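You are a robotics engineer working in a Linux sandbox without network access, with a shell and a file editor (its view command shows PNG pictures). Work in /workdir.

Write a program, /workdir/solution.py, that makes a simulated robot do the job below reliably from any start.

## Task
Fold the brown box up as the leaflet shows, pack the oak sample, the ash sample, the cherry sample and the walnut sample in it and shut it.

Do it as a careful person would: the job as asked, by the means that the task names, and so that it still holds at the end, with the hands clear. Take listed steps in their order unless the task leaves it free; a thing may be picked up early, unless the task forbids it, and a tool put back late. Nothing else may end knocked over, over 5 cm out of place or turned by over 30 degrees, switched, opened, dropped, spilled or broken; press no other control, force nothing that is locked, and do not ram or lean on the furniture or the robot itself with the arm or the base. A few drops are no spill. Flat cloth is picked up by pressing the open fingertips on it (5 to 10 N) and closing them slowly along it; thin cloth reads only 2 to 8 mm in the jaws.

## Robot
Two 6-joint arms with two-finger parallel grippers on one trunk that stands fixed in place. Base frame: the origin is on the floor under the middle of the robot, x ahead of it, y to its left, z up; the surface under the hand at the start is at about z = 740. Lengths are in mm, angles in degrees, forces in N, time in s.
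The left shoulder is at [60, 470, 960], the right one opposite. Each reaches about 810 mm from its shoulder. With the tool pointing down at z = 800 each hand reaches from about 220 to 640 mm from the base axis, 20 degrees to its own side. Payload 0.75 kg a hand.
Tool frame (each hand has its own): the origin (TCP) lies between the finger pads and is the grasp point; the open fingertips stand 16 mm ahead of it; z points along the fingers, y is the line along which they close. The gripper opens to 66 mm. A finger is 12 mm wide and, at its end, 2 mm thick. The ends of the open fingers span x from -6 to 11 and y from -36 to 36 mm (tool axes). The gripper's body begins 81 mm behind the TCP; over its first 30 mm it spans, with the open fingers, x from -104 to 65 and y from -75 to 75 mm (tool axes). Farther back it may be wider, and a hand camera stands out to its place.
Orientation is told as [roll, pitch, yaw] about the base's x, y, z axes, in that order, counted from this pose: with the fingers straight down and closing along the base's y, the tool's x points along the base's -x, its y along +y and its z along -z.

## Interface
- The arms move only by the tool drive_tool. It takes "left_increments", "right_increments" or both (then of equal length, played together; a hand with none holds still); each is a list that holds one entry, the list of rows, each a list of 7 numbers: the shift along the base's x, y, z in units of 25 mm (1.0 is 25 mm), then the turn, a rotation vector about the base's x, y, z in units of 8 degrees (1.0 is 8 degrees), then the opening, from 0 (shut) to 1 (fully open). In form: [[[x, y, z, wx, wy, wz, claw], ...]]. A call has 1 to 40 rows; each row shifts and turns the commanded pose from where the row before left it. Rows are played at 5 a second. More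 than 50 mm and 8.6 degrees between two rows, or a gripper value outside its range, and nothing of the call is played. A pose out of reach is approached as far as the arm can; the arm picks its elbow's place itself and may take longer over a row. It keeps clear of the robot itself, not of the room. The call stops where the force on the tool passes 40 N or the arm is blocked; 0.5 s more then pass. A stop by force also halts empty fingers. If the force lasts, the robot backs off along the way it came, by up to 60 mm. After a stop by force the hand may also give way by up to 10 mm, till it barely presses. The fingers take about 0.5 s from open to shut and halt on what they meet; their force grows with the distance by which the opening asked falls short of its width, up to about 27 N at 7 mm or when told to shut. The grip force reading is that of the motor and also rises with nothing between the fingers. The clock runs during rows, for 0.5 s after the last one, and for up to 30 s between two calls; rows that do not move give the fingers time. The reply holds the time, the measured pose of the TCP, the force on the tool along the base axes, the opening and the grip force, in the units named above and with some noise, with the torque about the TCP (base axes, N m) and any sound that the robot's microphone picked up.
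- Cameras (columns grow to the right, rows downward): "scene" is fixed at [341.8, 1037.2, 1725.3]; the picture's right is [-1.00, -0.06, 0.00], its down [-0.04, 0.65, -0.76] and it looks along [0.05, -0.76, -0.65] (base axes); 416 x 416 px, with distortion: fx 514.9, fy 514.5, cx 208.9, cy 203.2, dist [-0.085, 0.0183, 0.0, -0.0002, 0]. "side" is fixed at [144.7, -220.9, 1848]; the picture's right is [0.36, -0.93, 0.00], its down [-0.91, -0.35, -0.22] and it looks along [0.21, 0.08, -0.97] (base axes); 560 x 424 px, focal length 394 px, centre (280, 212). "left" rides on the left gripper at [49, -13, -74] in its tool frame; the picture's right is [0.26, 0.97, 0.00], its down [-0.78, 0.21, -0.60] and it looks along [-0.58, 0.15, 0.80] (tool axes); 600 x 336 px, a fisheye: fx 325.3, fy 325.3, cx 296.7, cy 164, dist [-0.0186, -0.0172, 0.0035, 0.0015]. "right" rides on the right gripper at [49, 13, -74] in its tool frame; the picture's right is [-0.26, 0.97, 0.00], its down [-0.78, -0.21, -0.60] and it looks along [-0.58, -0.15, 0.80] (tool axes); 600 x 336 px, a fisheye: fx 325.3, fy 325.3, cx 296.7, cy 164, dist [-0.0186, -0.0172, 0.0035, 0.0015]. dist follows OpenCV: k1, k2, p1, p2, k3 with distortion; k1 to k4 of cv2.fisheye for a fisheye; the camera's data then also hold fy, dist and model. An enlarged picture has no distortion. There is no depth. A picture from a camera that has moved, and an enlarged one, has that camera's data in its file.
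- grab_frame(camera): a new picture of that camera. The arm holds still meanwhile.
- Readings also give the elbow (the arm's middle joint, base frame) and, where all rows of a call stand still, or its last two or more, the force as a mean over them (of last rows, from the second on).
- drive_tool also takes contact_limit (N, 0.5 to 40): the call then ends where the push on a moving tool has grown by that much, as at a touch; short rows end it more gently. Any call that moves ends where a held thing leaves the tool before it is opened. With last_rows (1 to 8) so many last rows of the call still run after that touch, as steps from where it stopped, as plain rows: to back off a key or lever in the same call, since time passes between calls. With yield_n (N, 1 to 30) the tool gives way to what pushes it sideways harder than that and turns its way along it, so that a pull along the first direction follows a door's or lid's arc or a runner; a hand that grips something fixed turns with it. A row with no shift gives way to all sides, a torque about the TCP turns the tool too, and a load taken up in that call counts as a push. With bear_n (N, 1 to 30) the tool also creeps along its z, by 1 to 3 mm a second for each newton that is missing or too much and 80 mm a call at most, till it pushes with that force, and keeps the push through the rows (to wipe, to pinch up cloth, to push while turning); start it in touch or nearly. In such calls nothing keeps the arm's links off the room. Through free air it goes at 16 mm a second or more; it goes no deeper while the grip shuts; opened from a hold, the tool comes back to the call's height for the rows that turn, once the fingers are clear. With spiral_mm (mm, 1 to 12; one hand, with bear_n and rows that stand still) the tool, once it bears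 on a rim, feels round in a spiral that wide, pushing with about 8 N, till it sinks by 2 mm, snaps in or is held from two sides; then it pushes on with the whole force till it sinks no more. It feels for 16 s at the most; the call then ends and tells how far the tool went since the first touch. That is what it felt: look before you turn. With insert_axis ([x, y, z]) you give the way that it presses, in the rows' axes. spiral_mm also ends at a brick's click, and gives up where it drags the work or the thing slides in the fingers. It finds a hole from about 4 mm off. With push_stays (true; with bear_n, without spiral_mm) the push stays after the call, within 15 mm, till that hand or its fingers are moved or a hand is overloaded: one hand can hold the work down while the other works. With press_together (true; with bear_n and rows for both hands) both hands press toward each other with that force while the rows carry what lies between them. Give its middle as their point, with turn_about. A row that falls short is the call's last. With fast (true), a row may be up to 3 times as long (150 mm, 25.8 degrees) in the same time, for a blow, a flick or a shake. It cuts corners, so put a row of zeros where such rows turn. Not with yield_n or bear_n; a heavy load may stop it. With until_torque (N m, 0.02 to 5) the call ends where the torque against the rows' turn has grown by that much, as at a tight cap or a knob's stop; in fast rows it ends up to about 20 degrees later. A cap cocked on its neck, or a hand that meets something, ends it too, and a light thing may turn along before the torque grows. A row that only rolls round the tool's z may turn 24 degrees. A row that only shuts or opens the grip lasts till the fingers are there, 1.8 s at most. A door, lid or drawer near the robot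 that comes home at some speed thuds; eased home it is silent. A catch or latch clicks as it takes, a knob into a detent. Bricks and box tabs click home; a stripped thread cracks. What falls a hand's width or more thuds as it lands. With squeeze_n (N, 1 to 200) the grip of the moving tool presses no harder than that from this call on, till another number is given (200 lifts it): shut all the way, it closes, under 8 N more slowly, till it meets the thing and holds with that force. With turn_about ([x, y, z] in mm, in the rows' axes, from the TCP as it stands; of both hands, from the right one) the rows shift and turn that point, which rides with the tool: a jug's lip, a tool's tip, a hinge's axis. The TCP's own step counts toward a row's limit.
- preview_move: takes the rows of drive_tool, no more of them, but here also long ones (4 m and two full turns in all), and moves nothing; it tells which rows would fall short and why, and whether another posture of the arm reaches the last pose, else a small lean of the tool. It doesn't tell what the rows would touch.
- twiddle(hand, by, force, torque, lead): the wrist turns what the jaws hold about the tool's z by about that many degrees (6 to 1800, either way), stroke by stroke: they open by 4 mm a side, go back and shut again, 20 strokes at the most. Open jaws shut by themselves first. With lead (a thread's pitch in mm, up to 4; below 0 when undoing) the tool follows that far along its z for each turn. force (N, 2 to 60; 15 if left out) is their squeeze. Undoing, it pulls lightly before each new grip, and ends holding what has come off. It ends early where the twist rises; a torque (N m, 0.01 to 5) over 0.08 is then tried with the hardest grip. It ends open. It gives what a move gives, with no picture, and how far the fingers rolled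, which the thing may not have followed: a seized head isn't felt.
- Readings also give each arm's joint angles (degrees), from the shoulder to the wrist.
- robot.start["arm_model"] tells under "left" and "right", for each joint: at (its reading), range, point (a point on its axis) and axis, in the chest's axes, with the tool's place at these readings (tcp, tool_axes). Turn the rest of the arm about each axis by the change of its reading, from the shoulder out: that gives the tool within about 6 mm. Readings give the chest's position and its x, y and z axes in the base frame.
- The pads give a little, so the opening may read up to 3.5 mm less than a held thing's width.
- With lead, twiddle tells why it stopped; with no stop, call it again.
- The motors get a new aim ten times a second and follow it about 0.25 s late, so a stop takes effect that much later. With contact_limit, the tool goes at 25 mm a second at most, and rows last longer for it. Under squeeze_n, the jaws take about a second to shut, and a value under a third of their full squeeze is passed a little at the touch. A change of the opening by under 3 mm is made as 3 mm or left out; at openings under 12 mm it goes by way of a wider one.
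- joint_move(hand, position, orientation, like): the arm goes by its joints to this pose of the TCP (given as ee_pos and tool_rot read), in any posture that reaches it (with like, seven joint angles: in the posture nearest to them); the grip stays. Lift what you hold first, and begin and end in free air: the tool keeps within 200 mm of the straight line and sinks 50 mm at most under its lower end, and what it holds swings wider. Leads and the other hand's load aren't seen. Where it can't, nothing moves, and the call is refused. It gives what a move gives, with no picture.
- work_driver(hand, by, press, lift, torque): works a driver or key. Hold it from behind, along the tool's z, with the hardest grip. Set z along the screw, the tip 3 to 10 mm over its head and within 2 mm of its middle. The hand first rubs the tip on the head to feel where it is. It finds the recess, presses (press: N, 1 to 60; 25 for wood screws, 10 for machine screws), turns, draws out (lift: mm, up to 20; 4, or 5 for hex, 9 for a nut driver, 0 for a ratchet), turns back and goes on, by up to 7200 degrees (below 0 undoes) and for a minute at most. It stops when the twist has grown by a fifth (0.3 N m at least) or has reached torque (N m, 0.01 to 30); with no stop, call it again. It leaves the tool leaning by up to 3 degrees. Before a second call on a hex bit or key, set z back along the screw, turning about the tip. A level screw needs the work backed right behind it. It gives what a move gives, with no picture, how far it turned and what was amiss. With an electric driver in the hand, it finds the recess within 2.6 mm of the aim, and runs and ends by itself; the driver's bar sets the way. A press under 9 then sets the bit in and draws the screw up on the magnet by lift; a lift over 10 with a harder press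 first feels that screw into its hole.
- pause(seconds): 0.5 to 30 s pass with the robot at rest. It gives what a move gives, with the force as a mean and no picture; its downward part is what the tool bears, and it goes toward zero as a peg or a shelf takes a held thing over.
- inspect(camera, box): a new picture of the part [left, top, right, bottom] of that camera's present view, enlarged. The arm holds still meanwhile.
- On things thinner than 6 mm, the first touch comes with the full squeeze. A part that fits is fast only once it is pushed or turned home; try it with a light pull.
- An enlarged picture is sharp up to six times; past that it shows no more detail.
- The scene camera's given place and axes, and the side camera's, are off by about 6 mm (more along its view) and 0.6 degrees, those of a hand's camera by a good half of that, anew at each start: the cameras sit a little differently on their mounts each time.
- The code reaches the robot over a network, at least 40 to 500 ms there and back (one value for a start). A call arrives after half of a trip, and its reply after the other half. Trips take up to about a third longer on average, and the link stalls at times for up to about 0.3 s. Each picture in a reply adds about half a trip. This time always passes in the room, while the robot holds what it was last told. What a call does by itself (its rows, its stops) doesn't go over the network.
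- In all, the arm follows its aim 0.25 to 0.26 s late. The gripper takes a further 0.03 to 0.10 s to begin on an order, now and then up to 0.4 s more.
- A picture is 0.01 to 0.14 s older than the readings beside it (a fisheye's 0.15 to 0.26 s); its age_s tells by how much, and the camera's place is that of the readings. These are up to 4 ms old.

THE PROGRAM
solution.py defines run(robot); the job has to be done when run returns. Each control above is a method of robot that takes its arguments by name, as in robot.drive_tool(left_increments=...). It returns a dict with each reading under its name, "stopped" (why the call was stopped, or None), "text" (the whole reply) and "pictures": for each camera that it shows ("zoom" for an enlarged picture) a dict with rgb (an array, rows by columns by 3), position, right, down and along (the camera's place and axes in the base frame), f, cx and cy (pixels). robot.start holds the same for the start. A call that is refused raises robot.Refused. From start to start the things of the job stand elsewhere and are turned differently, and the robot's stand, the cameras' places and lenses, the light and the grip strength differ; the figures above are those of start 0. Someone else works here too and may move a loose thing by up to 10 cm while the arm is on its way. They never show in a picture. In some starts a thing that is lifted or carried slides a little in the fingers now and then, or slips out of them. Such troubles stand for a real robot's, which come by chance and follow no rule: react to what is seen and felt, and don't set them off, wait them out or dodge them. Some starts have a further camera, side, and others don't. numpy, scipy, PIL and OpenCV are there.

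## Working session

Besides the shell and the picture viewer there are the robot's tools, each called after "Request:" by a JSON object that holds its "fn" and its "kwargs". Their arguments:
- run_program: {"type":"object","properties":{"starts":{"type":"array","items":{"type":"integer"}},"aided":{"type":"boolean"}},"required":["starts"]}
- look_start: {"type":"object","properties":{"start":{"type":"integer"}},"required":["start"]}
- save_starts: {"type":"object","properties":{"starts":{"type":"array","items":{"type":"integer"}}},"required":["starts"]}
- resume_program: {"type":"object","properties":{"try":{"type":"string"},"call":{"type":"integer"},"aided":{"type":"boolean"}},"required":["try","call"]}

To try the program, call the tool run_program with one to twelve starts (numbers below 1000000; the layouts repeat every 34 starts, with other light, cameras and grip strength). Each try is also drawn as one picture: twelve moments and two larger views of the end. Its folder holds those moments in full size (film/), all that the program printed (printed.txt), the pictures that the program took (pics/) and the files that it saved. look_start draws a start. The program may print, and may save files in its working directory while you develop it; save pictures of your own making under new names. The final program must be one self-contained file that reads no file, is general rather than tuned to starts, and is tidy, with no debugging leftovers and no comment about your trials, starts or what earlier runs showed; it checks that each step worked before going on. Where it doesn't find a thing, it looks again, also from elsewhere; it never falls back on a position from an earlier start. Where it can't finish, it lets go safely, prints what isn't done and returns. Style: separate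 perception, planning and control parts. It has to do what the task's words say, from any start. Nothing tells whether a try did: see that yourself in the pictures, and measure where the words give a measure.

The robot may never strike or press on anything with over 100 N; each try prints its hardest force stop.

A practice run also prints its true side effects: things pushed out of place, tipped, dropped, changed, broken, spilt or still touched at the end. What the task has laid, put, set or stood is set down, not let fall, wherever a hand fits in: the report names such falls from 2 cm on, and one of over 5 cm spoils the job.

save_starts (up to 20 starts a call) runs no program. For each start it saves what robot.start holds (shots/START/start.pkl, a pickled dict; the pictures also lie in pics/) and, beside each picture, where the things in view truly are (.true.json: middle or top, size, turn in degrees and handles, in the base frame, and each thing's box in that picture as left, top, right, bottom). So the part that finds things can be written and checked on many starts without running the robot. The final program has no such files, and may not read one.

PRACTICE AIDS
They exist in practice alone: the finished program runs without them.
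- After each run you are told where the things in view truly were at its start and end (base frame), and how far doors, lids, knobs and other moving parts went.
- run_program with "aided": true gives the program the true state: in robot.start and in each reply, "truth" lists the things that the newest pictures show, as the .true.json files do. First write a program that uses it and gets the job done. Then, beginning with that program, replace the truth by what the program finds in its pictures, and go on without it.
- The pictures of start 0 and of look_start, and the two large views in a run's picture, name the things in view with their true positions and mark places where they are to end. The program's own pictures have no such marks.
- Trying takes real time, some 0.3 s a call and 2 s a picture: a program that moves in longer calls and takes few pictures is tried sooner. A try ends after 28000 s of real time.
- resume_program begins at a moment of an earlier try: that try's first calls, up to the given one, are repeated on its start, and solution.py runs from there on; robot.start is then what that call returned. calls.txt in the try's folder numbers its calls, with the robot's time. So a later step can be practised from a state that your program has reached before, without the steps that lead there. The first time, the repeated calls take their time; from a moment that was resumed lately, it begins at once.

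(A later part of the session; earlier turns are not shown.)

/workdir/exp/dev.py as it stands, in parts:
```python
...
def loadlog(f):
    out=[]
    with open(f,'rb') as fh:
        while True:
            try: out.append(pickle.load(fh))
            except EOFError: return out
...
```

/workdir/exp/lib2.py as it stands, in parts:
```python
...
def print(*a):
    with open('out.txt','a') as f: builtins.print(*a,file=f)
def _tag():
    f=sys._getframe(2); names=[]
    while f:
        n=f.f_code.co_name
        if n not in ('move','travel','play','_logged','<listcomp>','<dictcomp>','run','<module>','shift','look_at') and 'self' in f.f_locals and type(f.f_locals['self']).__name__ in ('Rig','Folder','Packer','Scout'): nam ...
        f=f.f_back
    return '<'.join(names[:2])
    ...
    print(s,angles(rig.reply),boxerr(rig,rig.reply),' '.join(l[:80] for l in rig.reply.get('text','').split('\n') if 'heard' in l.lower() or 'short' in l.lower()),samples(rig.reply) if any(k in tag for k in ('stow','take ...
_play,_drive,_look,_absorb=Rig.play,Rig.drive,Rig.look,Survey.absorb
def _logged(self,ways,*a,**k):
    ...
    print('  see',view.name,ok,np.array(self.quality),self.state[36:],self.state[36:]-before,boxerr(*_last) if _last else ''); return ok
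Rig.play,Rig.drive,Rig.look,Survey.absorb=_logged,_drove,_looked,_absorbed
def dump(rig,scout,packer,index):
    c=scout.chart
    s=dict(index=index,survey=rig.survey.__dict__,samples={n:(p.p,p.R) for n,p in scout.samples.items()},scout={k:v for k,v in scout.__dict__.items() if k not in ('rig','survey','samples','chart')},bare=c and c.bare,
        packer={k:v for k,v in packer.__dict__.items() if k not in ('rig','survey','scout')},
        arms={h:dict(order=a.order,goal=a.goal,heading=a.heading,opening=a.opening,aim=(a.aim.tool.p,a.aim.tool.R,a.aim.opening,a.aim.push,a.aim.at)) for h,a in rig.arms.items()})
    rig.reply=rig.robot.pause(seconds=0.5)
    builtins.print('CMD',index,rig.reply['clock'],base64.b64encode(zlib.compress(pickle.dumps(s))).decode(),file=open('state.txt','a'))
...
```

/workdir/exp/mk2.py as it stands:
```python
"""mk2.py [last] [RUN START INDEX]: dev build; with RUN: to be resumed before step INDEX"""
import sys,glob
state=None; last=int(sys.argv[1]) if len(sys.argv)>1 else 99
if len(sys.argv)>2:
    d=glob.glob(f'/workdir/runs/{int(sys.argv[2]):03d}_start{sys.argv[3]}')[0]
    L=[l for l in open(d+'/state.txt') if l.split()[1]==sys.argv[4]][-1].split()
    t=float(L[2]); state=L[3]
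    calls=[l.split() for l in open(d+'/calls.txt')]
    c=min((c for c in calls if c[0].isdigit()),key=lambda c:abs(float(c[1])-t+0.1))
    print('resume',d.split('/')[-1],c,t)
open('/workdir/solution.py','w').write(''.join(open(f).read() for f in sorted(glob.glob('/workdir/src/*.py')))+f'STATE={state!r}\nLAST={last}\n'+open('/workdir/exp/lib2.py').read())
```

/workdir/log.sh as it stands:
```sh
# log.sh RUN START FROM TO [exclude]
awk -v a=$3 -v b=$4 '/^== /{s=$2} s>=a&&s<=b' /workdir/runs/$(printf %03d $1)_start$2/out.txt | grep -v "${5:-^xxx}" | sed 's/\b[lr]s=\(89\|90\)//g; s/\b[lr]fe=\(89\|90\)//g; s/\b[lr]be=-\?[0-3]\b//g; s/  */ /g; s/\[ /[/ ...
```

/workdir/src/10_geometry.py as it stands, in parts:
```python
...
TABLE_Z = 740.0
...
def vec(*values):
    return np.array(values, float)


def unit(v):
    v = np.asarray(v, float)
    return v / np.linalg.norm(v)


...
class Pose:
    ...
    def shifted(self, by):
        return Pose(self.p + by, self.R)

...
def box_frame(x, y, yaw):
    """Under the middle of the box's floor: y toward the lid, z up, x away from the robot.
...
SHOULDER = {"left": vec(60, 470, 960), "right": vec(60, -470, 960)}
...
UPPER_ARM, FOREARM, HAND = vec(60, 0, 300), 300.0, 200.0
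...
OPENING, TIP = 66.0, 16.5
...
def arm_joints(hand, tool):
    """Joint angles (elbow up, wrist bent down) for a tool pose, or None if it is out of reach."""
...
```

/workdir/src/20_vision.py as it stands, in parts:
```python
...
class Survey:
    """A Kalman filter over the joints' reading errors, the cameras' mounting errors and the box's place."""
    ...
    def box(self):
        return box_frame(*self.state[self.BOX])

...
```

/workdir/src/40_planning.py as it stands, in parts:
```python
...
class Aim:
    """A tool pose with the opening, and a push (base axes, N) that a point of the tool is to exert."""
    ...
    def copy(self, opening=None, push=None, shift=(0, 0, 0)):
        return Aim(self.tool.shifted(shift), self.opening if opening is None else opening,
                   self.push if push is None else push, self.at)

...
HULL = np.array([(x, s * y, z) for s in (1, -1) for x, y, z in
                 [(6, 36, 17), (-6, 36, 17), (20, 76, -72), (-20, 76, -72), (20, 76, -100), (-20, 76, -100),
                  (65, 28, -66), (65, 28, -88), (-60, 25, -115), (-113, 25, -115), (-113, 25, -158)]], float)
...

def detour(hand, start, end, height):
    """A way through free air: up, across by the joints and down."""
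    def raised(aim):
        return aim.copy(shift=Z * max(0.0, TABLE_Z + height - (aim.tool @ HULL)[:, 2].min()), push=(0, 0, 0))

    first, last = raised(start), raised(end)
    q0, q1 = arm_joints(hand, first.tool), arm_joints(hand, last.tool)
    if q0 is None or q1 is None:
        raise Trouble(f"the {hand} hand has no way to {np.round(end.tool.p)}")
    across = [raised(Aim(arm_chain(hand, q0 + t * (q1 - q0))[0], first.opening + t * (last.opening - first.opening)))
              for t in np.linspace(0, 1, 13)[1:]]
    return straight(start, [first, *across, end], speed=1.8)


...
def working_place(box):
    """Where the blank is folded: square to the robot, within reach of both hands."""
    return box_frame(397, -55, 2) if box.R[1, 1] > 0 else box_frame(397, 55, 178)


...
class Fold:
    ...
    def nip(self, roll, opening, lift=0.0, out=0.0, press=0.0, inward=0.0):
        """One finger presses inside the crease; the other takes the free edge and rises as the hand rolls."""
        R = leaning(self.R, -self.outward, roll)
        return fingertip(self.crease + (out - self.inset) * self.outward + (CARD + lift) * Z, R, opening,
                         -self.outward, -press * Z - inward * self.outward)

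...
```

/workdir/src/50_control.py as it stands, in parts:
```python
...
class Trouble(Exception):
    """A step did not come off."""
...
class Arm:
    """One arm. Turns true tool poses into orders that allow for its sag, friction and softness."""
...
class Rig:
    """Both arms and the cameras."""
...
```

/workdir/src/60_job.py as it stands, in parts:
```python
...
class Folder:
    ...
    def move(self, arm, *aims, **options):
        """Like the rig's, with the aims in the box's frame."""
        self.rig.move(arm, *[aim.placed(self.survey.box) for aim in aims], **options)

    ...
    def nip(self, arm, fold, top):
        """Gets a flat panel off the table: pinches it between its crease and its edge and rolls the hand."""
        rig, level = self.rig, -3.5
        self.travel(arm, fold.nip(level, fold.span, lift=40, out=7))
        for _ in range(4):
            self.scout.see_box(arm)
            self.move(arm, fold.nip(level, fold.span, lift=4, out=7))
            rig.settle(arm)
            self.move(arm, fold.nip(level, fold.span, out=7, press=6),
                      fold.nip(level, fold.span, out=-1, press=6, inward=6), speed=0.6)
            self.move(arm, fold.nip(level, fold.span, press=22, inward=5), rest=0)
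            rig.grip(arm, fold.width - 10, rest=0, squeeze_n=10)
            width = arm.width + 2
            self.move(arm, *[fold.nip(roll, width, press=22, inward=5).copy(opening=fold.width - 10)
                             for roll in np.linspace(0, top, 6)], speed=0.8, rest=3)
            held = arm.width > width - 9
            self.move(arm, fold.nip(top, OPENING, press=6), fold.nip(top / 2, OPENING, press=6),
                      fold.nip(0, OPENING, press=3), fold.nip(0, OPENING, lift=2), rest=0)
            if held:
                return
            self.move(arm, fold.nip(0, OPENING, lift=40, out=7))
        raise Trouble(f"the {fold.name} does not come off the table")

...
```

```bash
cd /workdir && ./log.sh 50 0 5 5 | head -24; ./log.sh 50 0 3 3 | grep nip
```

```text
== 5 rolling the front wall real 201 oak[445, 382, 750]167/0 ash[281, -387, 750]47/0 che[660, 392, 750]11/0 wal[548, -415, 750]-151/0
245 nip<roll_front R[-4 -143 39] e[-4 1 -4] F[-0 -1 2] w60 lfe=81 rfe=85 rs=78 ls=78 B(6,-0,0) 
 see right True [40. 74. 0.2 0.5] [398.1 -55.9 3.7] [-0.6 0.2 -0.2] B(7,-1,0)
247 nip<roll_front R[1 -141 9] e[1 3 2] F[2 -0 1] w60 lfe=81 rfe=85 rs=78 ls=78 B(7,-1,0) 
248 settle<nip R[-1 -144 5] e[-1 -1 -2] F[-2 1 2] w60 lfe=81 rfe=85 rs=78 ls=78 B(7,-1,0) 
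249 settle<nip R[-0 -143 5] e[-0 0 -2] F[3 1 -3] w60 lfe=81 rfe=85 rs=78 ls=78 B(7,-1,0) 
250 settle<nip R[-1 -144 9] e[-1 -0 2] F[0 1 -3] w60 lfe=81 rfe=85 rs=78 ls=78 B(7,-1,0) 
252 nip<roll_front R[-4 -136 1] e[-4 -1 -2] F[-4 -11 6] w61 lfe=81 rfe=85 rs=78 ls=78 B(7,-1,0) 
253 nip<roll_front R[-5 -137 1] e[-5 -0 -2] F[2 -5 21] w60 lfe=81 rfe=85 rs=78 ls=78 B(7,-1,0) 
259 grip<nip R[-4 -138 0] e[-4 -2 -3] F[1 -7 22] w58 lfe=81 rfe=85 rs=78 ls=78 B(7,-1,0) 
263 nip<roll_front R[-5 -137 -0] e[-5 -0 -3] F[-5 -10 26] w56 iw=20 wt=19 lfe=81 rfe=85 rs=78 ls=78 B(7,-1,0) 
266 nip<roll_front R[4 -137 9] e[4 -0 4] F[4 3 -3] w66 iw=4 wt=4 rfe=85 lfe=81 rs=78 ls=78 B(7,-1,0) 
271 roll_front R[-3 -186 0] e[-3 5 0] F[-4 -3 2] w66 iw=6 wt=6 fw=1 lfe=81 rfe=85 rs=78 ls=78 B(7,-1,0) 
274 roll_front R[-0 -156 72] e[-0 2 3] F[2 -2 -4] w66 iw=12 wt=13 fw=37 lfe=81 rfe=85 rs=78 ls=78 B(7,-1,0) 
276 roll_front R[3 -209 30] e[3 -1 4] F[4 2 -4] w66 iw=6 wt=7 fw=15 rs=78 rfe=85 lfe=81 ls=78 B(7,-1,0) 
278 lift<roll_front R[2 -210 72] e[2 -1 2] F[-0 -0 -3] w66 iw=6 wt=7 rs=78 ls=78 fw=15 lfe=81 rfe=85 B(7,-1,0) 
281 roll_front R[2 -208 26] e[2 0 3] F[-0 0 2] w20 iw=6 wt=7 fw=15 rs=78 ls=78 lfe=81 rfe=85 B(7,-1,0) 
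282 settle<roll_front R[-0 -207 23] e[-0 1 -0] F[0 -1 1] w20 iw=6 wt=7 fw=15 rs=78 ls=78 lfe=81 rfe=85 B(7,-1,0) 
286 roll_front R[-3 -147 71] e[-3 0 1] F[-4 -6 5] w30 iw=20 wt=23 fw=41 lfe=81 rfe=85 rs=78 ls=78 B(7,-1,0) 
288 roll_front R[-3 -115 70] e[-3 -1 -1] F[-6 -6 4] w50 iw=22 wt=53 fw=44 lfe=81 rfe=85 rs=78 ls=78 B(7,-1,0) 
290 roll_front R[-3 -76 68] e[-3 -1 -2] F[-5 -5 3] w58 iw=21 wt=58 fw=74 lfe=87 rfe=85 rs=78 ls=77 B(7,-1,0) 
292 roll_front R[-3 -64 64] e[-3 1 1] F[-4 -3 7] w58 wt=58 iw=21 fw=84 lfe=102 rfe=99 rs=79 ls=78 B(7,-1,0) 
293 roll_front R[-3 -57 57] e[-3 5 3] F[-4 -1 12] w59 wt=58 iw=25 fw=90 lfe=112 rfe=108 rs=82 ls=81 B(7,-1,0) 
294 roll_front R[-3 -56 51] e[-3 5 2] F[-4 2 13] w59 wt=65 iw=28 fw=91 lfe=114 rfe=110 rs=86 ls=86 B(7,-1,0) 
104 nip<fold_up R[82 -56 43] e[-1 -1 -0] F[-10 -7 0] w60 B(7,0,0) 
106 nip<fold_up R[88 -52 10] e[4 3 3] F[4 3 1] w60 B(6,-1,0) 
107 settle<nip R[81 -56 3] e[-3 -1 -4] F[10 7 -2] w60 B(6,-1,0) 
108 settle<nip R[84 -55 11] e[0 0 4] F[-2 -1 -2] w60 B(6,-1,0) 
109 settle<nip R[83 -57 4] e[-0 -2 -3] F[6 6 -3] w60 B(6,-1,0) 
111 nip<fold_up R[74 -55 1] e[-1 -0 -2] F[4 -2 3] w61 B(6,-1,0) 
112 nip<fold_up R[75 -55 0] e[-2 -0 -3] F[-5 -10 27] w60 B(6,-1,0) 
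118 grip<nip R[76 -55 -0] e[-0 -0 -3] F[1 -5 26] w57 B(6,-1,0) 
121 nip<fold_up R[75 -56 0] e[-1 -1 -3] F[12 5 18] w55 rs=35 B(6,-1,0) 
124 nip<fold_up R[77 -57 6] e[1 -2 1] F[-9 -6 1] w66 rs=13 B(6,-1,0) 
143 nip<fold_up R[-85 -55 40] e[-1 -0 -3] F[-0 2 2] w60 rs=78 B(5,-2,0) 
145 nip<fold_up R[-84 -55 7] e[-1 0 -0] F[0 -1 2] w60 rs=78 B(5,1,1) 
147 nip<fold_up R[-77 -59 1] e[-2 -4 -2] F[-12 -5 10] w61 rs=78 B(6,1,1) 
148 nip<fold_up R[-77 -59 1] e[-1 -4 -2] F[-7 -0 25] w61 rs=78 B(6,1,1) 
154 grip<nip R[-77 -59 1] e[-1 -4 -2] F[-7 0 27] w61 rs=78 B(6,1,1) 
158 nip<fold_up R[-74 -59 0] e[2 -4 -3] F[-4 -1 26] w58 ls=37 rs=78 B(6,1,1) 
160 nip<fold_up R[-76 -55 5] e[1 -0 0] F[2 3 -3] w66 ls=14 rs=78 B(6,1,1) 
```

```bash
cd /workdir && cat exp/dev.py | head -70; ls runs | tail -8; cat exp/dry2.py
```

```text
import sys,glob,json,pickle,os
for _f in sorted(glob.glob('/workdir/src/*.py')): exec(compile(open(_f).read(),_f,'exec'))
from PIL import Image
np.set_printoptions(precision=1, suppress=True, linewidth=200)
def loadview(png,joints=None):
    c=json.load(open(png[:-4]+'.json')); c['rgb']=np.array(Image.open(png).convert('RGB')); return View(c,png.split('_')[-1][:-4],joints)
def truth(s):
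    th={}
    for f in glob.glob(f'/workdir/shots/{s}/pics/*.true.json'):
        for t in json.load(open(f))['things']: th.setdefault(t['name'],t)
    return th
def truebox(th):
    if isinstance(th,list): th={t['name']:t for t in th}
    b=th['brown box']; A=[[0,0]];Bp=[b['centre'][:2]]
    ref={'lid':(0,228.2),'lid flap':(0,335.1),'inner wall':(0,-173),'front wall':(0,-116.7),'back wall':(0,116.7),'right side':(111.7,0),'left side':(-111.7,0),'right front ear':(111.6,-117.4),'left front ear':(-111.6,-117.4),'right back ear':(111.6,116.2),'left back ear':(-111.6,116.2),'right lid wing':(101.5,231.5),'left lid wing':(-101.5,231.5)}
    for n,p in ref.items():
        t=th.get('brown box '+n)
        if t and t['centre'][2]<743: A.append(p);Bp.append(t['centre'][:2])
    if len(A)<4: return on_table(*b['centre'][:2],b['yaw'])
    A=np.array(A,float);Bp=np.array(Bp); a=A-A.mean(0);c=Bp-Bp.mean(0)
    y=np.degrees(np.arctan2((a[:,0]*c[:,1]-a[:,1]*c[:,0]).sum(),(a*c).sum()))
    return on_table(*(Bp.mean(0)-turn(Z,y)[:2,:2]@A.mean(0)),y)
def loadlog(f):
    out=[]
    with open(f,'rb') as fh:
        while True:
            try: out.append(pickle.load(fh))
            except EOFError: return out
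def rundir(n): return glob.glob(f'/workdir/runs/{int(n):03d}_*')[0]
048_start0
049_start0
049_start17
049_start27
049_start9
050_start0
050_start17
050_start9
"""kinematic dry run of the whole job: dry2.py layouts steps"""
import sys,signal
exec(open('/workdir/exp/dev.py').read())
from scipy.spatial import cKDTree
signal.alarm(550)
src=open('/workdir/exp/dry.py').read(); exec(src[src.index('def _box'):src.index('M={}')])
M={}
def _m(k,v): M[k]=min(M.get(k,1e9),float(v))
LIM=dict(pitch=18,range=10,elbow=16,body=8,hull=15,leaf=-10,gap=35); LIM['-step']=-14
def _tag():
    f=sys._getframe(2); names=[]
    while f:
        n=f.f_code.co_name
        if n not in ('move','travel','play','<listcomp>','shift','look_at') and 'self' in f.f_locals: names.append(n)
        f=f.f_back
    return '<'.join(names[:2])
def _play(self,ways,rest=1,**o):
    count=max(len(a) for a in ways.values())+rest; tag=_tag()
    for i in range(count):
        for arm,aims in ways.items():
            before=arm.order.copy(); arm.rows([aims[min(i,len(aims)-1)]]); arm.joints=arm.goal
            arm.width=44.5 if tag=='grip<take' and arm.opening==0 else max(arm.opening,40*(o.get('squeeze_n')==10 or 'nip' in tag))
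            h=arm.hand[0]
            for q in (arm.goal,arm.order):
                _m(h+'pitch',q[4]); _m(h+'range',np.minimum(q-JOINT_RANGE[:,0],JOINT_RANGE[:,1]-q).min()); _m(h+'elbow',q[2]-11.3)
                P=arm_chain(arm.hand,q)[0]@BODY; low=P[P[:,2]<890]
                if len(low): _m(h+'body',low[:,0].min()-177)
                if q is arm.goal:
                    _m(h+'hull',P[:,2].min()-TABLE_Z); P=P[np.abs(P[:,1])<300]
                    if len(P): _m(h+'leaf',590-(P[:,0]-0.45*(P[:,2]-740)).max())
            _m(h+'-step',-np.abs(arm.order-before).max())
        if (i%3==0 or i==count-1) and np.linalg.norm(np.subtract(*[a.tool.p for a in self.arms.values()]))<400:
            A,B=(np.vstack(cloud(a.hand,a.goal,a.width)) for a in self.arms.values())
            _m('gap',cKDTree(A).query(B,distance_upper_bound=150)[0].min())
    CLOCK[0]+=count*.2+.9
    bad={k:round(v) for k,v in M.items() if v<LIM[k if k=='gap' else k[1:]]}
    if bad: print('   ',tag,bad)
    M.clear()
Rig.play=_play; Rig.settle=lambda *a,**k:None; Arm.anchor=lambda s:None
class Fake:
    Refused=KeyError
    def pause(s,**k): return s.start
def rng(a): return [i for p in a.split(',') for i in range(int(p.split('-')[0]),int(p.split('-')[-1])+1)]
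_absorb=Survey.absorb
def _see_sample(self,name):
    guess=self.samples[name]; arm=self.arm_at(guess.p)
    aim=gripping_aim(arm.hand,guess) or sliding_aims(arm.hand,[guess.p+SAMPLE[2]*Z],0,0)[0]
    self.rig.travel({arm:viewing(guess.p+10*Z,aim.tool.R,230)}); return arm
Scout.see_sample=_see_sample
for s in rng(sys.argv[1]):
    r=Fake(); r.start=pickle.load(open(f'/workdir/shots/{s}/start.pkl','rb')); CLOCK=[0]
    rig=Rig(r); J={h:a.joints for h,a in rig.arms.items()}; V={n:View(p,n,J.get(n)) for n,p in r.start['pictures'].items()}
    Rig.look=lambda self,c: V[c]
    n=[0]
    def _a(self,v,*a):
        n[0]+=1; return _absorb(self,v) if n[0]<=4 else True
    Survey.absorb=_a
    steps=plan(rig); scout=steps[0][1].__self__; print('layout',s)
    try:
        for i in rng(sys.argv[2]):
            before=dict(scout.samples); steps[i][1]()
            if i==0: scout.fixed&=(np.abs(Chart.GROUND[...,1])>640)|(Chart.GROUND[...,0]<230)|((Chart.GROUND[...,0]>600)&(np.abs(Chart.GROUND[...,1])<260))
            if i==1: print('   moved',[(n,before[n].p[:2].round(),p.p[:2].round()) for n,p in scout.samples.items() if p is not before[n]])
    except Trouble as e: print('   TROUBLE',i,e)
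    print('   time',round(CLOCK[0]))
```

```bash
cd /workdir && cat > exp/fric.py <<'E'
exec(open('/workdir/exp/dev.py').read())
np.set_printoptions(precision=2, suppress=True, linewidth=200)
# reconstruct the true commanded pose from calls, regress (cmd - joints) on heading
for d in sys.argv[1:]:
    d='/workdir/runs/'+d
    L=loadlog(d+'/log.pkl')
    print(d,len(L)); print(open(d+'/calls.txt').read()[:400]); print(L[0][0]['left'].keys(), L[0][1].keys()); break
E
python3 exp/fric.py 050_start0; ls runs/050_start0
```

```text
/workdir/runs/050_start0 291
1 3.3 s drive_tool
2 3.5 s grab_frame
3 3.7 s grab_frame
4 7.4 s drive_tool
5 7.5 s grab_frame
6 7.8 s grab_frame
7 13.6 s drive_tool
8 13.7 s grab_frame
9 13.9 s grab_frame
10 18.0 s drive_tool
11 18.1 s grab_frame
12 18.4 s grab_frame
13 21.4 s drive_tool
14 21.6 s grab_frame
15 21.8 s grab_frame
16 24.5 s drive_tool
17 24.6 s grab_frame
18 24.9 s grab_frame
19 25.1 s grab_frame
20 25.3 s grab_f
dict_keys(['order', 'goal', 'heading', 'joints', 'push', 'at', 'moved']) dict_keys(['stopped', 'text', 'clock', 'left_ee_pos', 'left_tool_rot', 'left_contact_force', 'left_moment', 'left_gripper_width', 'left_gripper_force', 'left_joint angles', 'left_elbow', 'right_ee_pos', 'right_tool_rot', 'right_contact_force', 'right_moment', 'right_gripper_width', 'right_gripper_force', 'right_joint angles', 'right_elbow', "left joints allow a turn about the tool's z of", "right joints allow a turn about the tool's z of", 'chest position', 'chest axes', 'truth'])
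calls.txt
film
film.png
log.pkl
looks.pkl
out.txt
pics
printed.txt
solution.py
state.txt
```

```bash
cd /workdir && python3 - <<'E'
import re
p='src/60_job.py'; s=open(p).read()
old=s[s.index("            self.move(arm, fold.nip(level, fold.span, press=22, inward=5), rest=0)"):s.index("            self.move(arm, fold.nip(top, OPENING, press=6)")]
new='''            self.move(arm, fold.nip(level, fold.span, press=22, inward=5), rest=0)
            self.move(arm, fold.nip(level, fold.span, press=22, inward=5).copy(opening=fold.width - 10), rest=0, squeeze_n=10)
            for rolls, speed in (((level, 3), 0.2), (np.linspace(3, top, 6), 0.8)):
                width = max(arm.width + 2, fold.width)
                self.move(arm, *[fold.nip(roll, width, press=22, inward=5).copy(opening=fold.width - 10) for roll in rolls],
                          speed=speed, rest=2)
            held = arm.width > fold.width - 4
'''
s=s.replace(old,new); open(p,'w').write(s)
p='src/40_planning.py'; s=open(p).read()
s=s.replace('''    def raised(aim):
        return aim.copy(shift=Z * max(0.0, TABLE_Z + height - (aim.tool @ HULL)[:, 2].min()), push=(0, 0, 0))

    first, last = raised(start), raised(end)
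    q0, q1 = arm_joints(hand, first.tool), arm_joints(hand, last.tool)
    if q0 is None or q1 is None:
        raise Trouble(f"the {hand} hand has no way to {np.round(end.tool.p)}")
''','''    def raised(aim):
        tool = aim.tool.shifted(Z * max(0.0, TABLE_Z + height - (aim.tool @ HULL)[:, 2].min()))
        return Aim(within_reach(hand, tool), aim.opening, at=aim.at)

    first, last = raised(start), raised(end)
    q0, q1 = arm_joints(hand, first.tool), arm_joints(hand, last.tool)
''')
s=s.replace('''def detour(hand''','''def within_reach(hand, tool, reach=592.0):
    """The pose drawn toward the shoulder, on its level, as far as the arm needs."""
    wrist = tool.p - HAND * tool.R[:, 2] - SHOULDER[hand]
    excess = np.linalg.norm(wrist[:2]) - math.sqrt(max(reach ** 2 - wrist[2] ** 2, 0.0))
    return tool.shifted(-max(excess, 0.0) * unit(wrist * vec(1, 1, 0)))


def detour(hand''')
s=s.replace("box_frame(397, -55, 2) if box.R[1, 1] > 0 else box_frame(397, 55, 178)","box_frame(397, -66, 2) if box.R[1, 1] > 0 else box_frame(397, 66, 178)")
open(p,'w').write(s)
p='exp/lib2.py'; s=open(p).read()
s=s.replace("Rig.play,Rig.drive,Rig.look","""_anchor=Arm.anchor
def _anchored(self):
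    before=self.order.copy(); _anchor(self)
    with open('anchors.pkl','ab') as f: pickle.dump(dict(hand=self.hand,before=before,after=self.order,heading=self.heading,joints=self.joints,push=self.aim.push,force=self.force,tag=_tag(),by=sys._getframe(1).f_code.co_name),f)
Arm.anchor=_anchored
Rig.play,Rig.drive,Rig.look""",1) if False else s.replace("Rig.play,Rig.drive,Rig.look,Survey.absorb=_logged","""_anchor=Arm.anchor
def _anchored(self):
    before=self.order.copy(); _anchor(self)
    with open('anchors.pkl','ab') as f: pickle.dump(dict(hand=self.hand,before=before,after=self.order,heading=self.heading,joints=self.joints,push=self.aim.push,force=self.force,tag=_tag(),by=sys._getframe(1).f_code.co_name),f)
Arm.anchor=_anchored
Rig.play,Rig.drive,Rig.look,Survey.absorb=_logged""")
open(p,'w').write(s)
E
timeout 500 python3 exp/dry2.py 0,17 0-13; python3 exp/mk2.py 5 50 9 5
```

```text
layout 0
   moved [('oak', array([440., 340.]), array([456., 372.])), ('ash', array([ 272., -340.]), array([ 273., -390.]))]
    nip<fold_up {'rrange': 7}
    nip<fold_up {'rrange': 7}
    nip<fold_up {'rrange': 6}
    nip<fold_up {'rrange': 6}
    nip<fold_up {'rrange': 8}
    nip<fold_up {'rrange': 7}
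    nip<fold_up {'rrange': 7}
    nip<fold_up {'rrange': 6}
    nip<fold_up {'rrange': 6}
    nip<fold_up {'rrange': 8}
    nip<fold_up {'rrange': 7}
    nip<fold_up {'rrange': 7}
    nip<fold_up {'rrange': 6}
    nip<fold_up {'rrange': 6}
    nip<fold_up {'rrange': 8}
    nip<fold_up {'rrange': 7}
    nip<fold_up {'rrange': 7}
    nip<fold_up {'rrange': 6}
    nip<fold_up {'rrange': 6}
    nip<fold_up {'rrange': 8}
   TROUBLE 3 the side+ does not come off the table
   time 172
layout 17
   moved [('ash', array([ 464., -336.]), array([ 496., -352.])), ('cherry', array([252., 208.]), array([420., 504.]))]
    nip<fold_up {'lrange': 7}
    nip<fold_up {'lrange': 7}
    nip<fold_up {'lrange': 6}
    nip<fold_up {'lrange': 6}
    nip<fold_up {'lrange': 8}
    nip<fold_up {'lrange': 7}
    nip<fold_up {'lrange': 7}
    nip<fold_up {'lrange': 6}
    nip<fold_up {'lrange': 6}
    nip<fold_up {'lrange': 8}
    nip<fold_up {'lrange': 7}
    nip<fold_up {'lrange': 7}
    nip<fold_up {'lrange': 6}
    nip<fold_up {'lrange': 6}
    nip<fold_up {'lrange': 8}
    nip<fold_up {'lrange': 7}
    nip<fold_up {'lrange': 7}
    nip<fold_up {'lrange': 6}
    nip<fold_up {'lrange': 6}
    nip<fold_up {'lrange': 8}
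   TROUBLE 3 the side+ does not come off the table
   time 188
resume 050_start9 ['114', '251.9', 's', 'pause'] 251.9
```

```bash
cd /workdir && sed -i "s/max(arm.opening,40\*(o.get/max(arm.opening,55*(o.get/; s/LIM=dict(pitch=18,range=10/LIM=dict(pitch=18,range=5/" exp/dry2.py && timeout 500 python3 exp/dry2.py 0,17 0-13 | uniq -c
```

```text
      1 layout 0
      1    moved [('oak', array([440., 340.]), array([456., 372.])), ('ash', array([ 272., -340.]), array([ 273., -390.]))]
      1     fold_front_ears {'gap': 20}
      1    time 764
      1 layout 17
      1    moved [('ash', array([ 464., -336.]), array([ 496., -352.])), ('cherry', array([252., 208.]), array([420., 504.]))]
      1     fold_front_ears {'gap': 26}
      1    time 775
```

Request:
{"fn": "resume_program", "kwargs": {"try": "050_start9", "call": 114, "aided": true}}

```text
start 9: the program ran to its end; ended at 342 s after 48 calls; force stops 0; side effects: sample box is still touched; picture: runs/051_start9/film.png
truly, at the start (base frame, mm): brown box middle [366.0, -12.0, 741.0], turned -4.0 degrees; oak sample middle [249.0, 384.0, 750.0], turned 12.0 degrees; brown box inside top [366.0, -10.0, 743.0], turned -4.0 degrees; ash sample middle [355.0, -348.0, 750.0], turned 64.0 degrees; cherry sample middle [621.0, 335.0, 750.0], turned -127.0 degrees; walnut sample middle [545.0, -318.0, 750.0], turned -18.0 degrees; brown box left front ear middle [246.0, -121.0, 741.0], turned to -0.0 degrees (shut 90.0, open 0.0); brown box left back ear middle [263.0, 113.0, 741.0], turned to 0.0 degrees (shut 90.0, open 0.0); brown box front wall middle [357.0, -128.0, 741.0], turned to -0.0 degrees (shut 90.0, open 0.0); brown box wall top middle [355.0, -156.0, 741.0], turned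 to -0.0 degrees (shut 90.0, open 0.0); brown box left side middle [255.0, -3.0, 741.0], turned to 0.0 degrees (shut 90.0, open 0.0); brown box inner wall middle [353.0, -184.0, 741.0], turned to 0.0 degrees (shut 90.0, open 0.0); brown box back wall middle [375.0, 105.0, 741.0], turned to -0.0 degrees (shut 90.0, open 0.0); brown box left lid wing middle [282.0, 227.0, 741.0], turned to 0.0 degrees (shut 90.0, open 0.0); brown box lid middle [383.0, 216.0, 741.0], turned to 0.0 degrees (shut 90.0, open 0.0); brown box right front ear middle [468.0, -137.0, 741.0], turned to -0.0 degrees (shut 90.0, open 0.0)
truly, at the end (base frame, mm): brown box middle [387.0, -54.0, 741.0], turned 0.0 degrees; oak sample middle [310.0, 428.0, 750.0], turned 12.0 degrees; brown box inside top [387.0, -52.0, 743.0], turned 0.0 degrees; ash sample middle [355.0, -348.0, 750.0], turned 64.0 degrees; cherry sample middle [570.0, 423.0, 750.0], turned -126.0 degrees; walnut sample middle [545.0, -318.0, 750.0], turned -18.0 degrees; brown box back wall middle [387.0, 63.0, 742.0], turned to 0.5 degrees (shut 90.0, open 0.0); brown box inner wall middle [387.0, -156.0, 798.0], turned to 63.0 degrees (shut 90.0, open 0.0); brown box wall top middle [387.0, -178.0, 783.0], turned to 40.4 degrees (shut 90.0, open 0.0); brown box right back ear middle [479.0, 62.0, 766.0], turned to -1.1 degrees (shut 90.0, open 0.0); brown box left back ear middle [296.0, 62.0, 766.0], turned to -0.9 degrees (shut 90.0, open 0.0); brown box front wall middle [387.0, -162.0, 761.0], turned to 49.4 degrees (shut 90.0, open 0.0); brown box left front ear middle [324.0, -147.0, 771.0], turned to 79.9 degrees (shut 90.0, open 0.0); brown box right front ear middle [449.0, -145.0, 772.0], turned to 85.4 degrees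 (shut 90.0, open 0.0); brown box right side middle [478.0, -54.0, 766.0], turned to 78.8 degrees (shut 90.0, open 0.0); brown box left side middle [296.0, -54.0, 766.0], turned to 79.2 degrees (shut 90.0, open 0.0)
truly, parts that move: brown box left front ear turns from 90 (shut) to 0 (open) degrees: -0 at the start, -3 to 138.6 on the way, 79.9 at the end; brown box left back ear turns from 90 (shut) to 0 (open) degrees: 0 at the start, -3 to 0.1 on the way, -0.9 at the end; brown box front wall turns from 90 (shut) to 0 (open) degrees: -0 at the start, -0.3 to 90 on the way, 49.4 at the end; brown box wall top turns from 90 (shut) to 0 (open) degrees: -0 at the start, -0 to 77.7 on the way, 40.4 at the end; brown box left side turns from 90 (shut) to 0 (open) degrees: 0 at the start, 0 to 136 on the way, 79.2 at the end; brown box inner wall turns from 90 (shut) to 0 (open) degrees: 0 at the start, 0 to 110.7 on the way, 63 at the end; brown box back wall turns from 90 (shut) to 0 (open) degrees: -0 at the start, -0.1 to 0.5 on the way, 0.5 at the end; brown box left lid wing turns from 90 (shut) to 0 (open) degrees: 0 at the start, 0 to 0.2 on the way, 0.2 at the end
```

```bash
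cd /workdir && ./log.sh 51 9 5 5
```

```text
== 5 rolling the front wall real 1 oak[310, 428, 750]12/0 ash[355, -348, 750]64/0 che[570, 423, 750]-126/0 wal[545, -318, 750]-18/0
258 nip<roll_front R[-3 -142 40] e[-3 1 -3] F[1 1 2] w60 lfe=80 rfe=85 rs=79 ls=79 B(-0,2,0) 
 see right True [42. 75. 0.2 0.6] [388. -56. -0.9] [0.5 0.2 -0.6] B(-1,2,1)
260 nip<roll_front R[-2 -144 7] e[-2 -0 -0] F[0 1 2] w60 lfe=80 rfe=85 rs=79 ls=79 B(-1,2,1) 
261 settle<nip R[-1 -145 6] e[-1 -1 -1] F[-1 -1 2] w60 lfe=80 rfe=85 rs=79 ls=79 B(-1,2,1) 
262 settle<nip R[-2 -143 7] e[-2 0 -0] F[-3 -2 -1] w60 lfe=80 rfe=85 rs=79 ls=79 B(-1,2,1) 
263 settle<nip R[1 -143 7] e[1 1 -0] F[1 1 -1] w60 rfe=85 lfe=80 rs=79 ls=79 B(-1,2,1) 
264 nip<roll_front R[1 -141 3] e[1 -6 -0] F[-6 -15 13] w61 lfe=80 rfe=85 rs=79 ls=79 B(-1,2,1) 
266 nip<roll_front R[0 -141 2] e[0 -5 -1] F[1 -8 27] w61 lfe=80 rfe=85 rs=79 ls=79 B(-1,2,1) 
271 nip<roll_front R[0 -142 2] e[0 -5 -1] F[0 -9 29] w60 lfe=80 rfe=85 rs=79 ls=79 B(-1,2,1) 
274 nip<roll_front R[-0 -138 2] e[-0 -1 -1] F[-2 -11 26] w54 iw=3 wt=4 lfe=80 rfe=85 rs=79 ls=79 B(-1,2,1) 
277 nip<roll_front R[-0 -140 2] e[-0 -4 -1] F[-7 -14 29] w53 iw=22 wt=15 lfe=80 rfe=85 rs=79 ls=79 B(-1,2,1) 
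280 nip<roll_front R[3 -135 6] e[3 2 1] F[2 2 -2] w66 iw=5 wt=1 rfe=85 lfe=80 rs=79 ls=79 B(-1,2,1) 
285 roll_front R[3 -200 2] e[3 -9 2] F[-11 -17 19] w66 iw=5 wt=1 rfe=85 lfe=80 rs=79 ls=79 B(-1,2,1) 
288 roll_front R[2 -156 71] e[2 2 2] F[1 -2 -3] w66 iw=16 wt=11 fw=35 rfe=85 lfe=80 rs=79 ls=79 B(-1,2,1) 
291 roll_front R[4 -206 28] e[4 2 2] F[5 3 -3] w66 iw=8 wt=3 fw=14 rfe=85 rs=79 lfe=80 ls=79 B(-1,2,1) 
292 lift<roll_front R[1 -208 71] e[1 1 1] F[-0 0 -4] w66 iw=8 wt=3 rs=79 fw=14 ls=79 rfe=85 lfe=80 B(-1,2,1) 
295 roll_front R[2 -205 25] e[2 3 2] F[2 0 1] w20 iw=8 wt=3 fw=14 rs=79 ls=79 rfe=85 lfe=80 B(-1,2,1) 
296 settle<roll_front R[-1 -209 22] e[-1 -1 -1] F[1 1 1] w20 iw=8 wt=3 fw=14 rs=79 ls=79 lfe=80 rfe=85 B(-1,2,1) 
297 settle<roll_front R[-2 -209 22] e[-2 -1 -1] F[-2 -1 1] w20 iw=8 wt=3 fw=14 rs=79 ls=79 lfe=80 rfe=85 B(-1,2,1) 
298 settle<roll_front R[3 -208 24] e[3 0 1] F[-2 -1 -0] w20 iw=8 wt=3 fw=14 rs=79 ls=79 rfe=85 lfe=80 B(-1,2,1) 
302 roll_front R[0 -148 72] e[0 0 2] F[-3 -7 4] w30 iw=24 wt=25 fw=35 rfe=85 lfe=80 rs=79 ls=79 B(-1,2,1) 
304 roll_front R[-0 -115 71] e[-0 -1 0] F[-5 -7 2] w50 iw=26 wt=57 fw=38 rfe=85 lfe=80 rs=79 ls=79 B(-1,2,1) 
307 roll_front R[1 -76 69] e[1 -2 -1] F[-5 -5 2] w58 iw=25 wt=64 fw=66 rfe=85 lfe=83 rs=79 ls=78 B(-1,2,1) 
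308 roll_front R[1 -65 65] e[1 -0 3] F[-4 -3 6] w58 iw=25 wt=64 fw=76 rfe=94 lfe=97 rs=79 ls=78 B(-1,2,1) 
309 roll_front R[1 -56 59] e[1 6 5] F[-5 -0 9] w59 wt=64 iw=27 fw=85 rfe=108 lfe=110 rs=82 ls=82 B(-1,2,1) 
310 roll_front R[1 -56 52] e[1 5 4] F[-1 3 12] w59 wt=71 iw=28 fw=85 rfe=109 lfe=111 rs=87 ls=87 B(-1,2,1) 
312 roll_front R[1 -57 46] e[1 5 6] F[-1 5 17] w59 wt=78 iw=32 fw=84 rfe=106 lfe=107 rs=92 ls=92 B(-1,2,1) 
313 roll_front R[1 -57 45] e[1 9 13] F[-3 4 20] w58 wt=74 iw=37 fw=84 rfe=106 lfe=106 rs=92 ls=92 B(-1,2,1) 
314 roll_front R[1 -65 39] e[1 0 7] F[-8 -6 16] w31 wt=52 iw=77 fw=87 rfe=98 rs=92 ls=85 B(-1,2,1) 
316 roll_front R[1 -73 25] e[1 -1 0] F[-1 0 5] w20 iw=91 wt=68 fw=88 rs=88 ls=88 B(-1,2,1) 
317 roll_front R[1 -82 15] e[1 -0 2] F[-4 -4 5] w24 iw=89 fw=88 wt=70 rs=88 ls=88 B(-1,2,1) 
319 roll_front R[2 -88 15] e[2 0 2] F[3 4 -3] w8 iw=111 fw=90 wt=69 rs=88 ls=88 B(-1,2,1) 
321 roll_front R[2 -88 14] e[2 0 3] F[0 2 23] w8 iw=111 fw=90 wt=69 rs=88 ls=88 B(-1,2,1) 
322 roll_front R[2 -88 14] e[2 -0 3] F[1 2 32] w8 iw=109 fw=90 wt=71 rs=88 ls=88 B(-1,2,1) 
324 roll_front R[2 -88 14] e[2 -0 3] F[-2 0 6] w8 iw=108 fw=90 wt=72 rs=88 ls=88 B(-1,2,1) 
325 grip<roll_front R[2 -88 14] e[2 1 3] F[-0 1 2] w36 fw=88 iw=98 wt=63 rs=88 ls=88 B(-1,2,1) 
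327 lift<roll_front R[3 -88 72] e[3 -0 1] F[-1 -1 -4] w35 iw=63 wt=40 fw=51 rfe=85 lfe=80 rs=79 ls=79 B(-1,2,1) 
332 roll_front R[3 -86 66] e[3 1 4] F[-0 0 2] w64 iw=65 wt=41 fw=50 rfe=85 lfe=80 rs=79 ls=79 B(-1,2,1) 
332 settle<roll_front R[3 -86 64] e[3 0 2] F[2 -0 5] w64 iw=66 wt=42 fw=50 rfe=85 lfe=80 rs=79 ls=79 B(-1,2,1) 
334 settle<roll_front R[3 -87 64] e[3 -0 2] F[4 1 5] w64 iw=67 wt=42 fw=49 rfe=85 lfe=79 rs=79 ls=80 B(-1,2,1) 
334 settle<roll_front R[3 -87 64] e[3 -0 2] F[5 2 6] w64 iw=67 wt=42 fw=49 rfe=85 lfe=79 rs=79 ls=80 B(-1,2,1) 
336 roll_front R[2 -82 61] e[2 5 8] F[3 -0 21] w64 iw=70 wt=40 fw=54 lfe=86 rs=79 ls=80 B(-1,2,1) 
338 roll_front R[-1 -85 52] e[-1 2 -1] F[2 1 24] w65 iw=80 wt=43 fw=50 rfe=92 lfe=88 ls=91 B(-1,2,1) 
339 roll_front R[-1 -85 52] e[-1 2 -1] F[1 -0 33] w65 iw=80 wt=43 fw=50 rfe=92 lfe=88 ls=91 B(-1,2,1) 
341 lift<roll_front R[-6 -87 108] e[-6 -1 -5] F[-1 -1 -3] w66 iw=63 wt=40 fw=49 lfe=80 rfe=85 rs=79 ls=79 B(-1,2,1) 
END real 77 clock 341 iw=63 wt=40 fw=49 lfe=80 rfe=85 rs=79 ls=79 oak[310, 428, 750]12/0 ash[355, -348, 750]64/0 che[570, 423, 750]-126/0 wal[545, -318, 750]-18/0
```

```bash
cd /workdir && ./log.sh 50 0 5 5 | sed -n 24,36p; grep -n "def front\|def pinch\|def lock" exp/steps.py; ls runs/051_start9/film
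```

```text
294 roll_front R[-3 -56 51] e[-3 5 2] F[-4 2 13] w59 wt=65 iw=28 fw=91 lfe=114 rfe=110 rs=86 ls=86 B(7,-1,0) 
295 roll_front R[-3 -56 49] e[-3 6 9] F[-2 4 21] w59 wt=61 iw=36 fw=91 lfe=114 rfe=110 rs=87 ls=87 B(7,-1,0) 
296 roll_front R[-2 -57 47] e[-2 9 15] F[-6 2 24] w59 wt=56 iw=46 fw=91 lfe=113 rfe=109 rs=87 ls=88 B(7,-1,0) 
298 roll_front R[-4 -66 28] e[-4 -1 -4] F[-4 -2 4] w30 wt=74 iw=68 fw=87 B(7,-1,0) 
STOP stopped in row 3 (right hand): the held thing left the tool; the commanded pose is now the measured one []
302 roll_front R[-2 -73 22] e[-2 -1 -2] F[-4 -3 6] w22 iw=80 wt=78 fw=88 rs=88 ls=88 B(7,0,0) 
303 roll_front R[-1 -82 10] e[-1 -1 -3] F[-3 -4 5] w23 iw=83 fw=88 wt=79 rs=88 ls=88 B(7,0,0) 
306 roll_front R[-1 -89 11] e[-1 -1 -2] F[2 4 -4] w8 iw=109 fw=90 wt=71 rs=88 ls=88 B(7,0,0) 
307 roll_front R[-1 -88 9] e[-1 0 -2] F[1 1 19] w9 fw=90 iw=107 wt=73 rs=88 ls=88 B(7,0,0) 
309 roll_front R[-2 -88 5] e[-2 0 -6] F[5 6 27] w8 fw=90 iw=106 wt=74 rs=88 ls=88 B(6,0,0) 
310 roll_front R[-2 -88 6] e[-2 -0 -5] F[2 2 -1] w8 fw=90 iw=106 wt=75 rs=88 ls=88 B(6,0,0) 
312 grip<roll_front R[-3 -90 5] e[-3 -2 -6] F[1 2 -1] w35 fw=90 iw=105 wt=74 rs=88 ls=88 B(6,0,0) 
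314 lift<roll_front R[-1 -89 68] e[-1 -1 -3] F[1 0 -3] w35 wt=74 iw=105 fw=90 rs=88 ls=88 B(6,0,0) 
59:def front1(rig,arm):
68:def front2(rig,arm):
76:def front3(rig,arm):
86:def front4(rig,arm):
00_0s.png
01_21s.png
02_44s.png
03_63s.png
04_83s.png
05_108s.png
06_133s.png
07_170s.png
08_208s.png
09_251s.png
10_311s.png
11_342s.png
```

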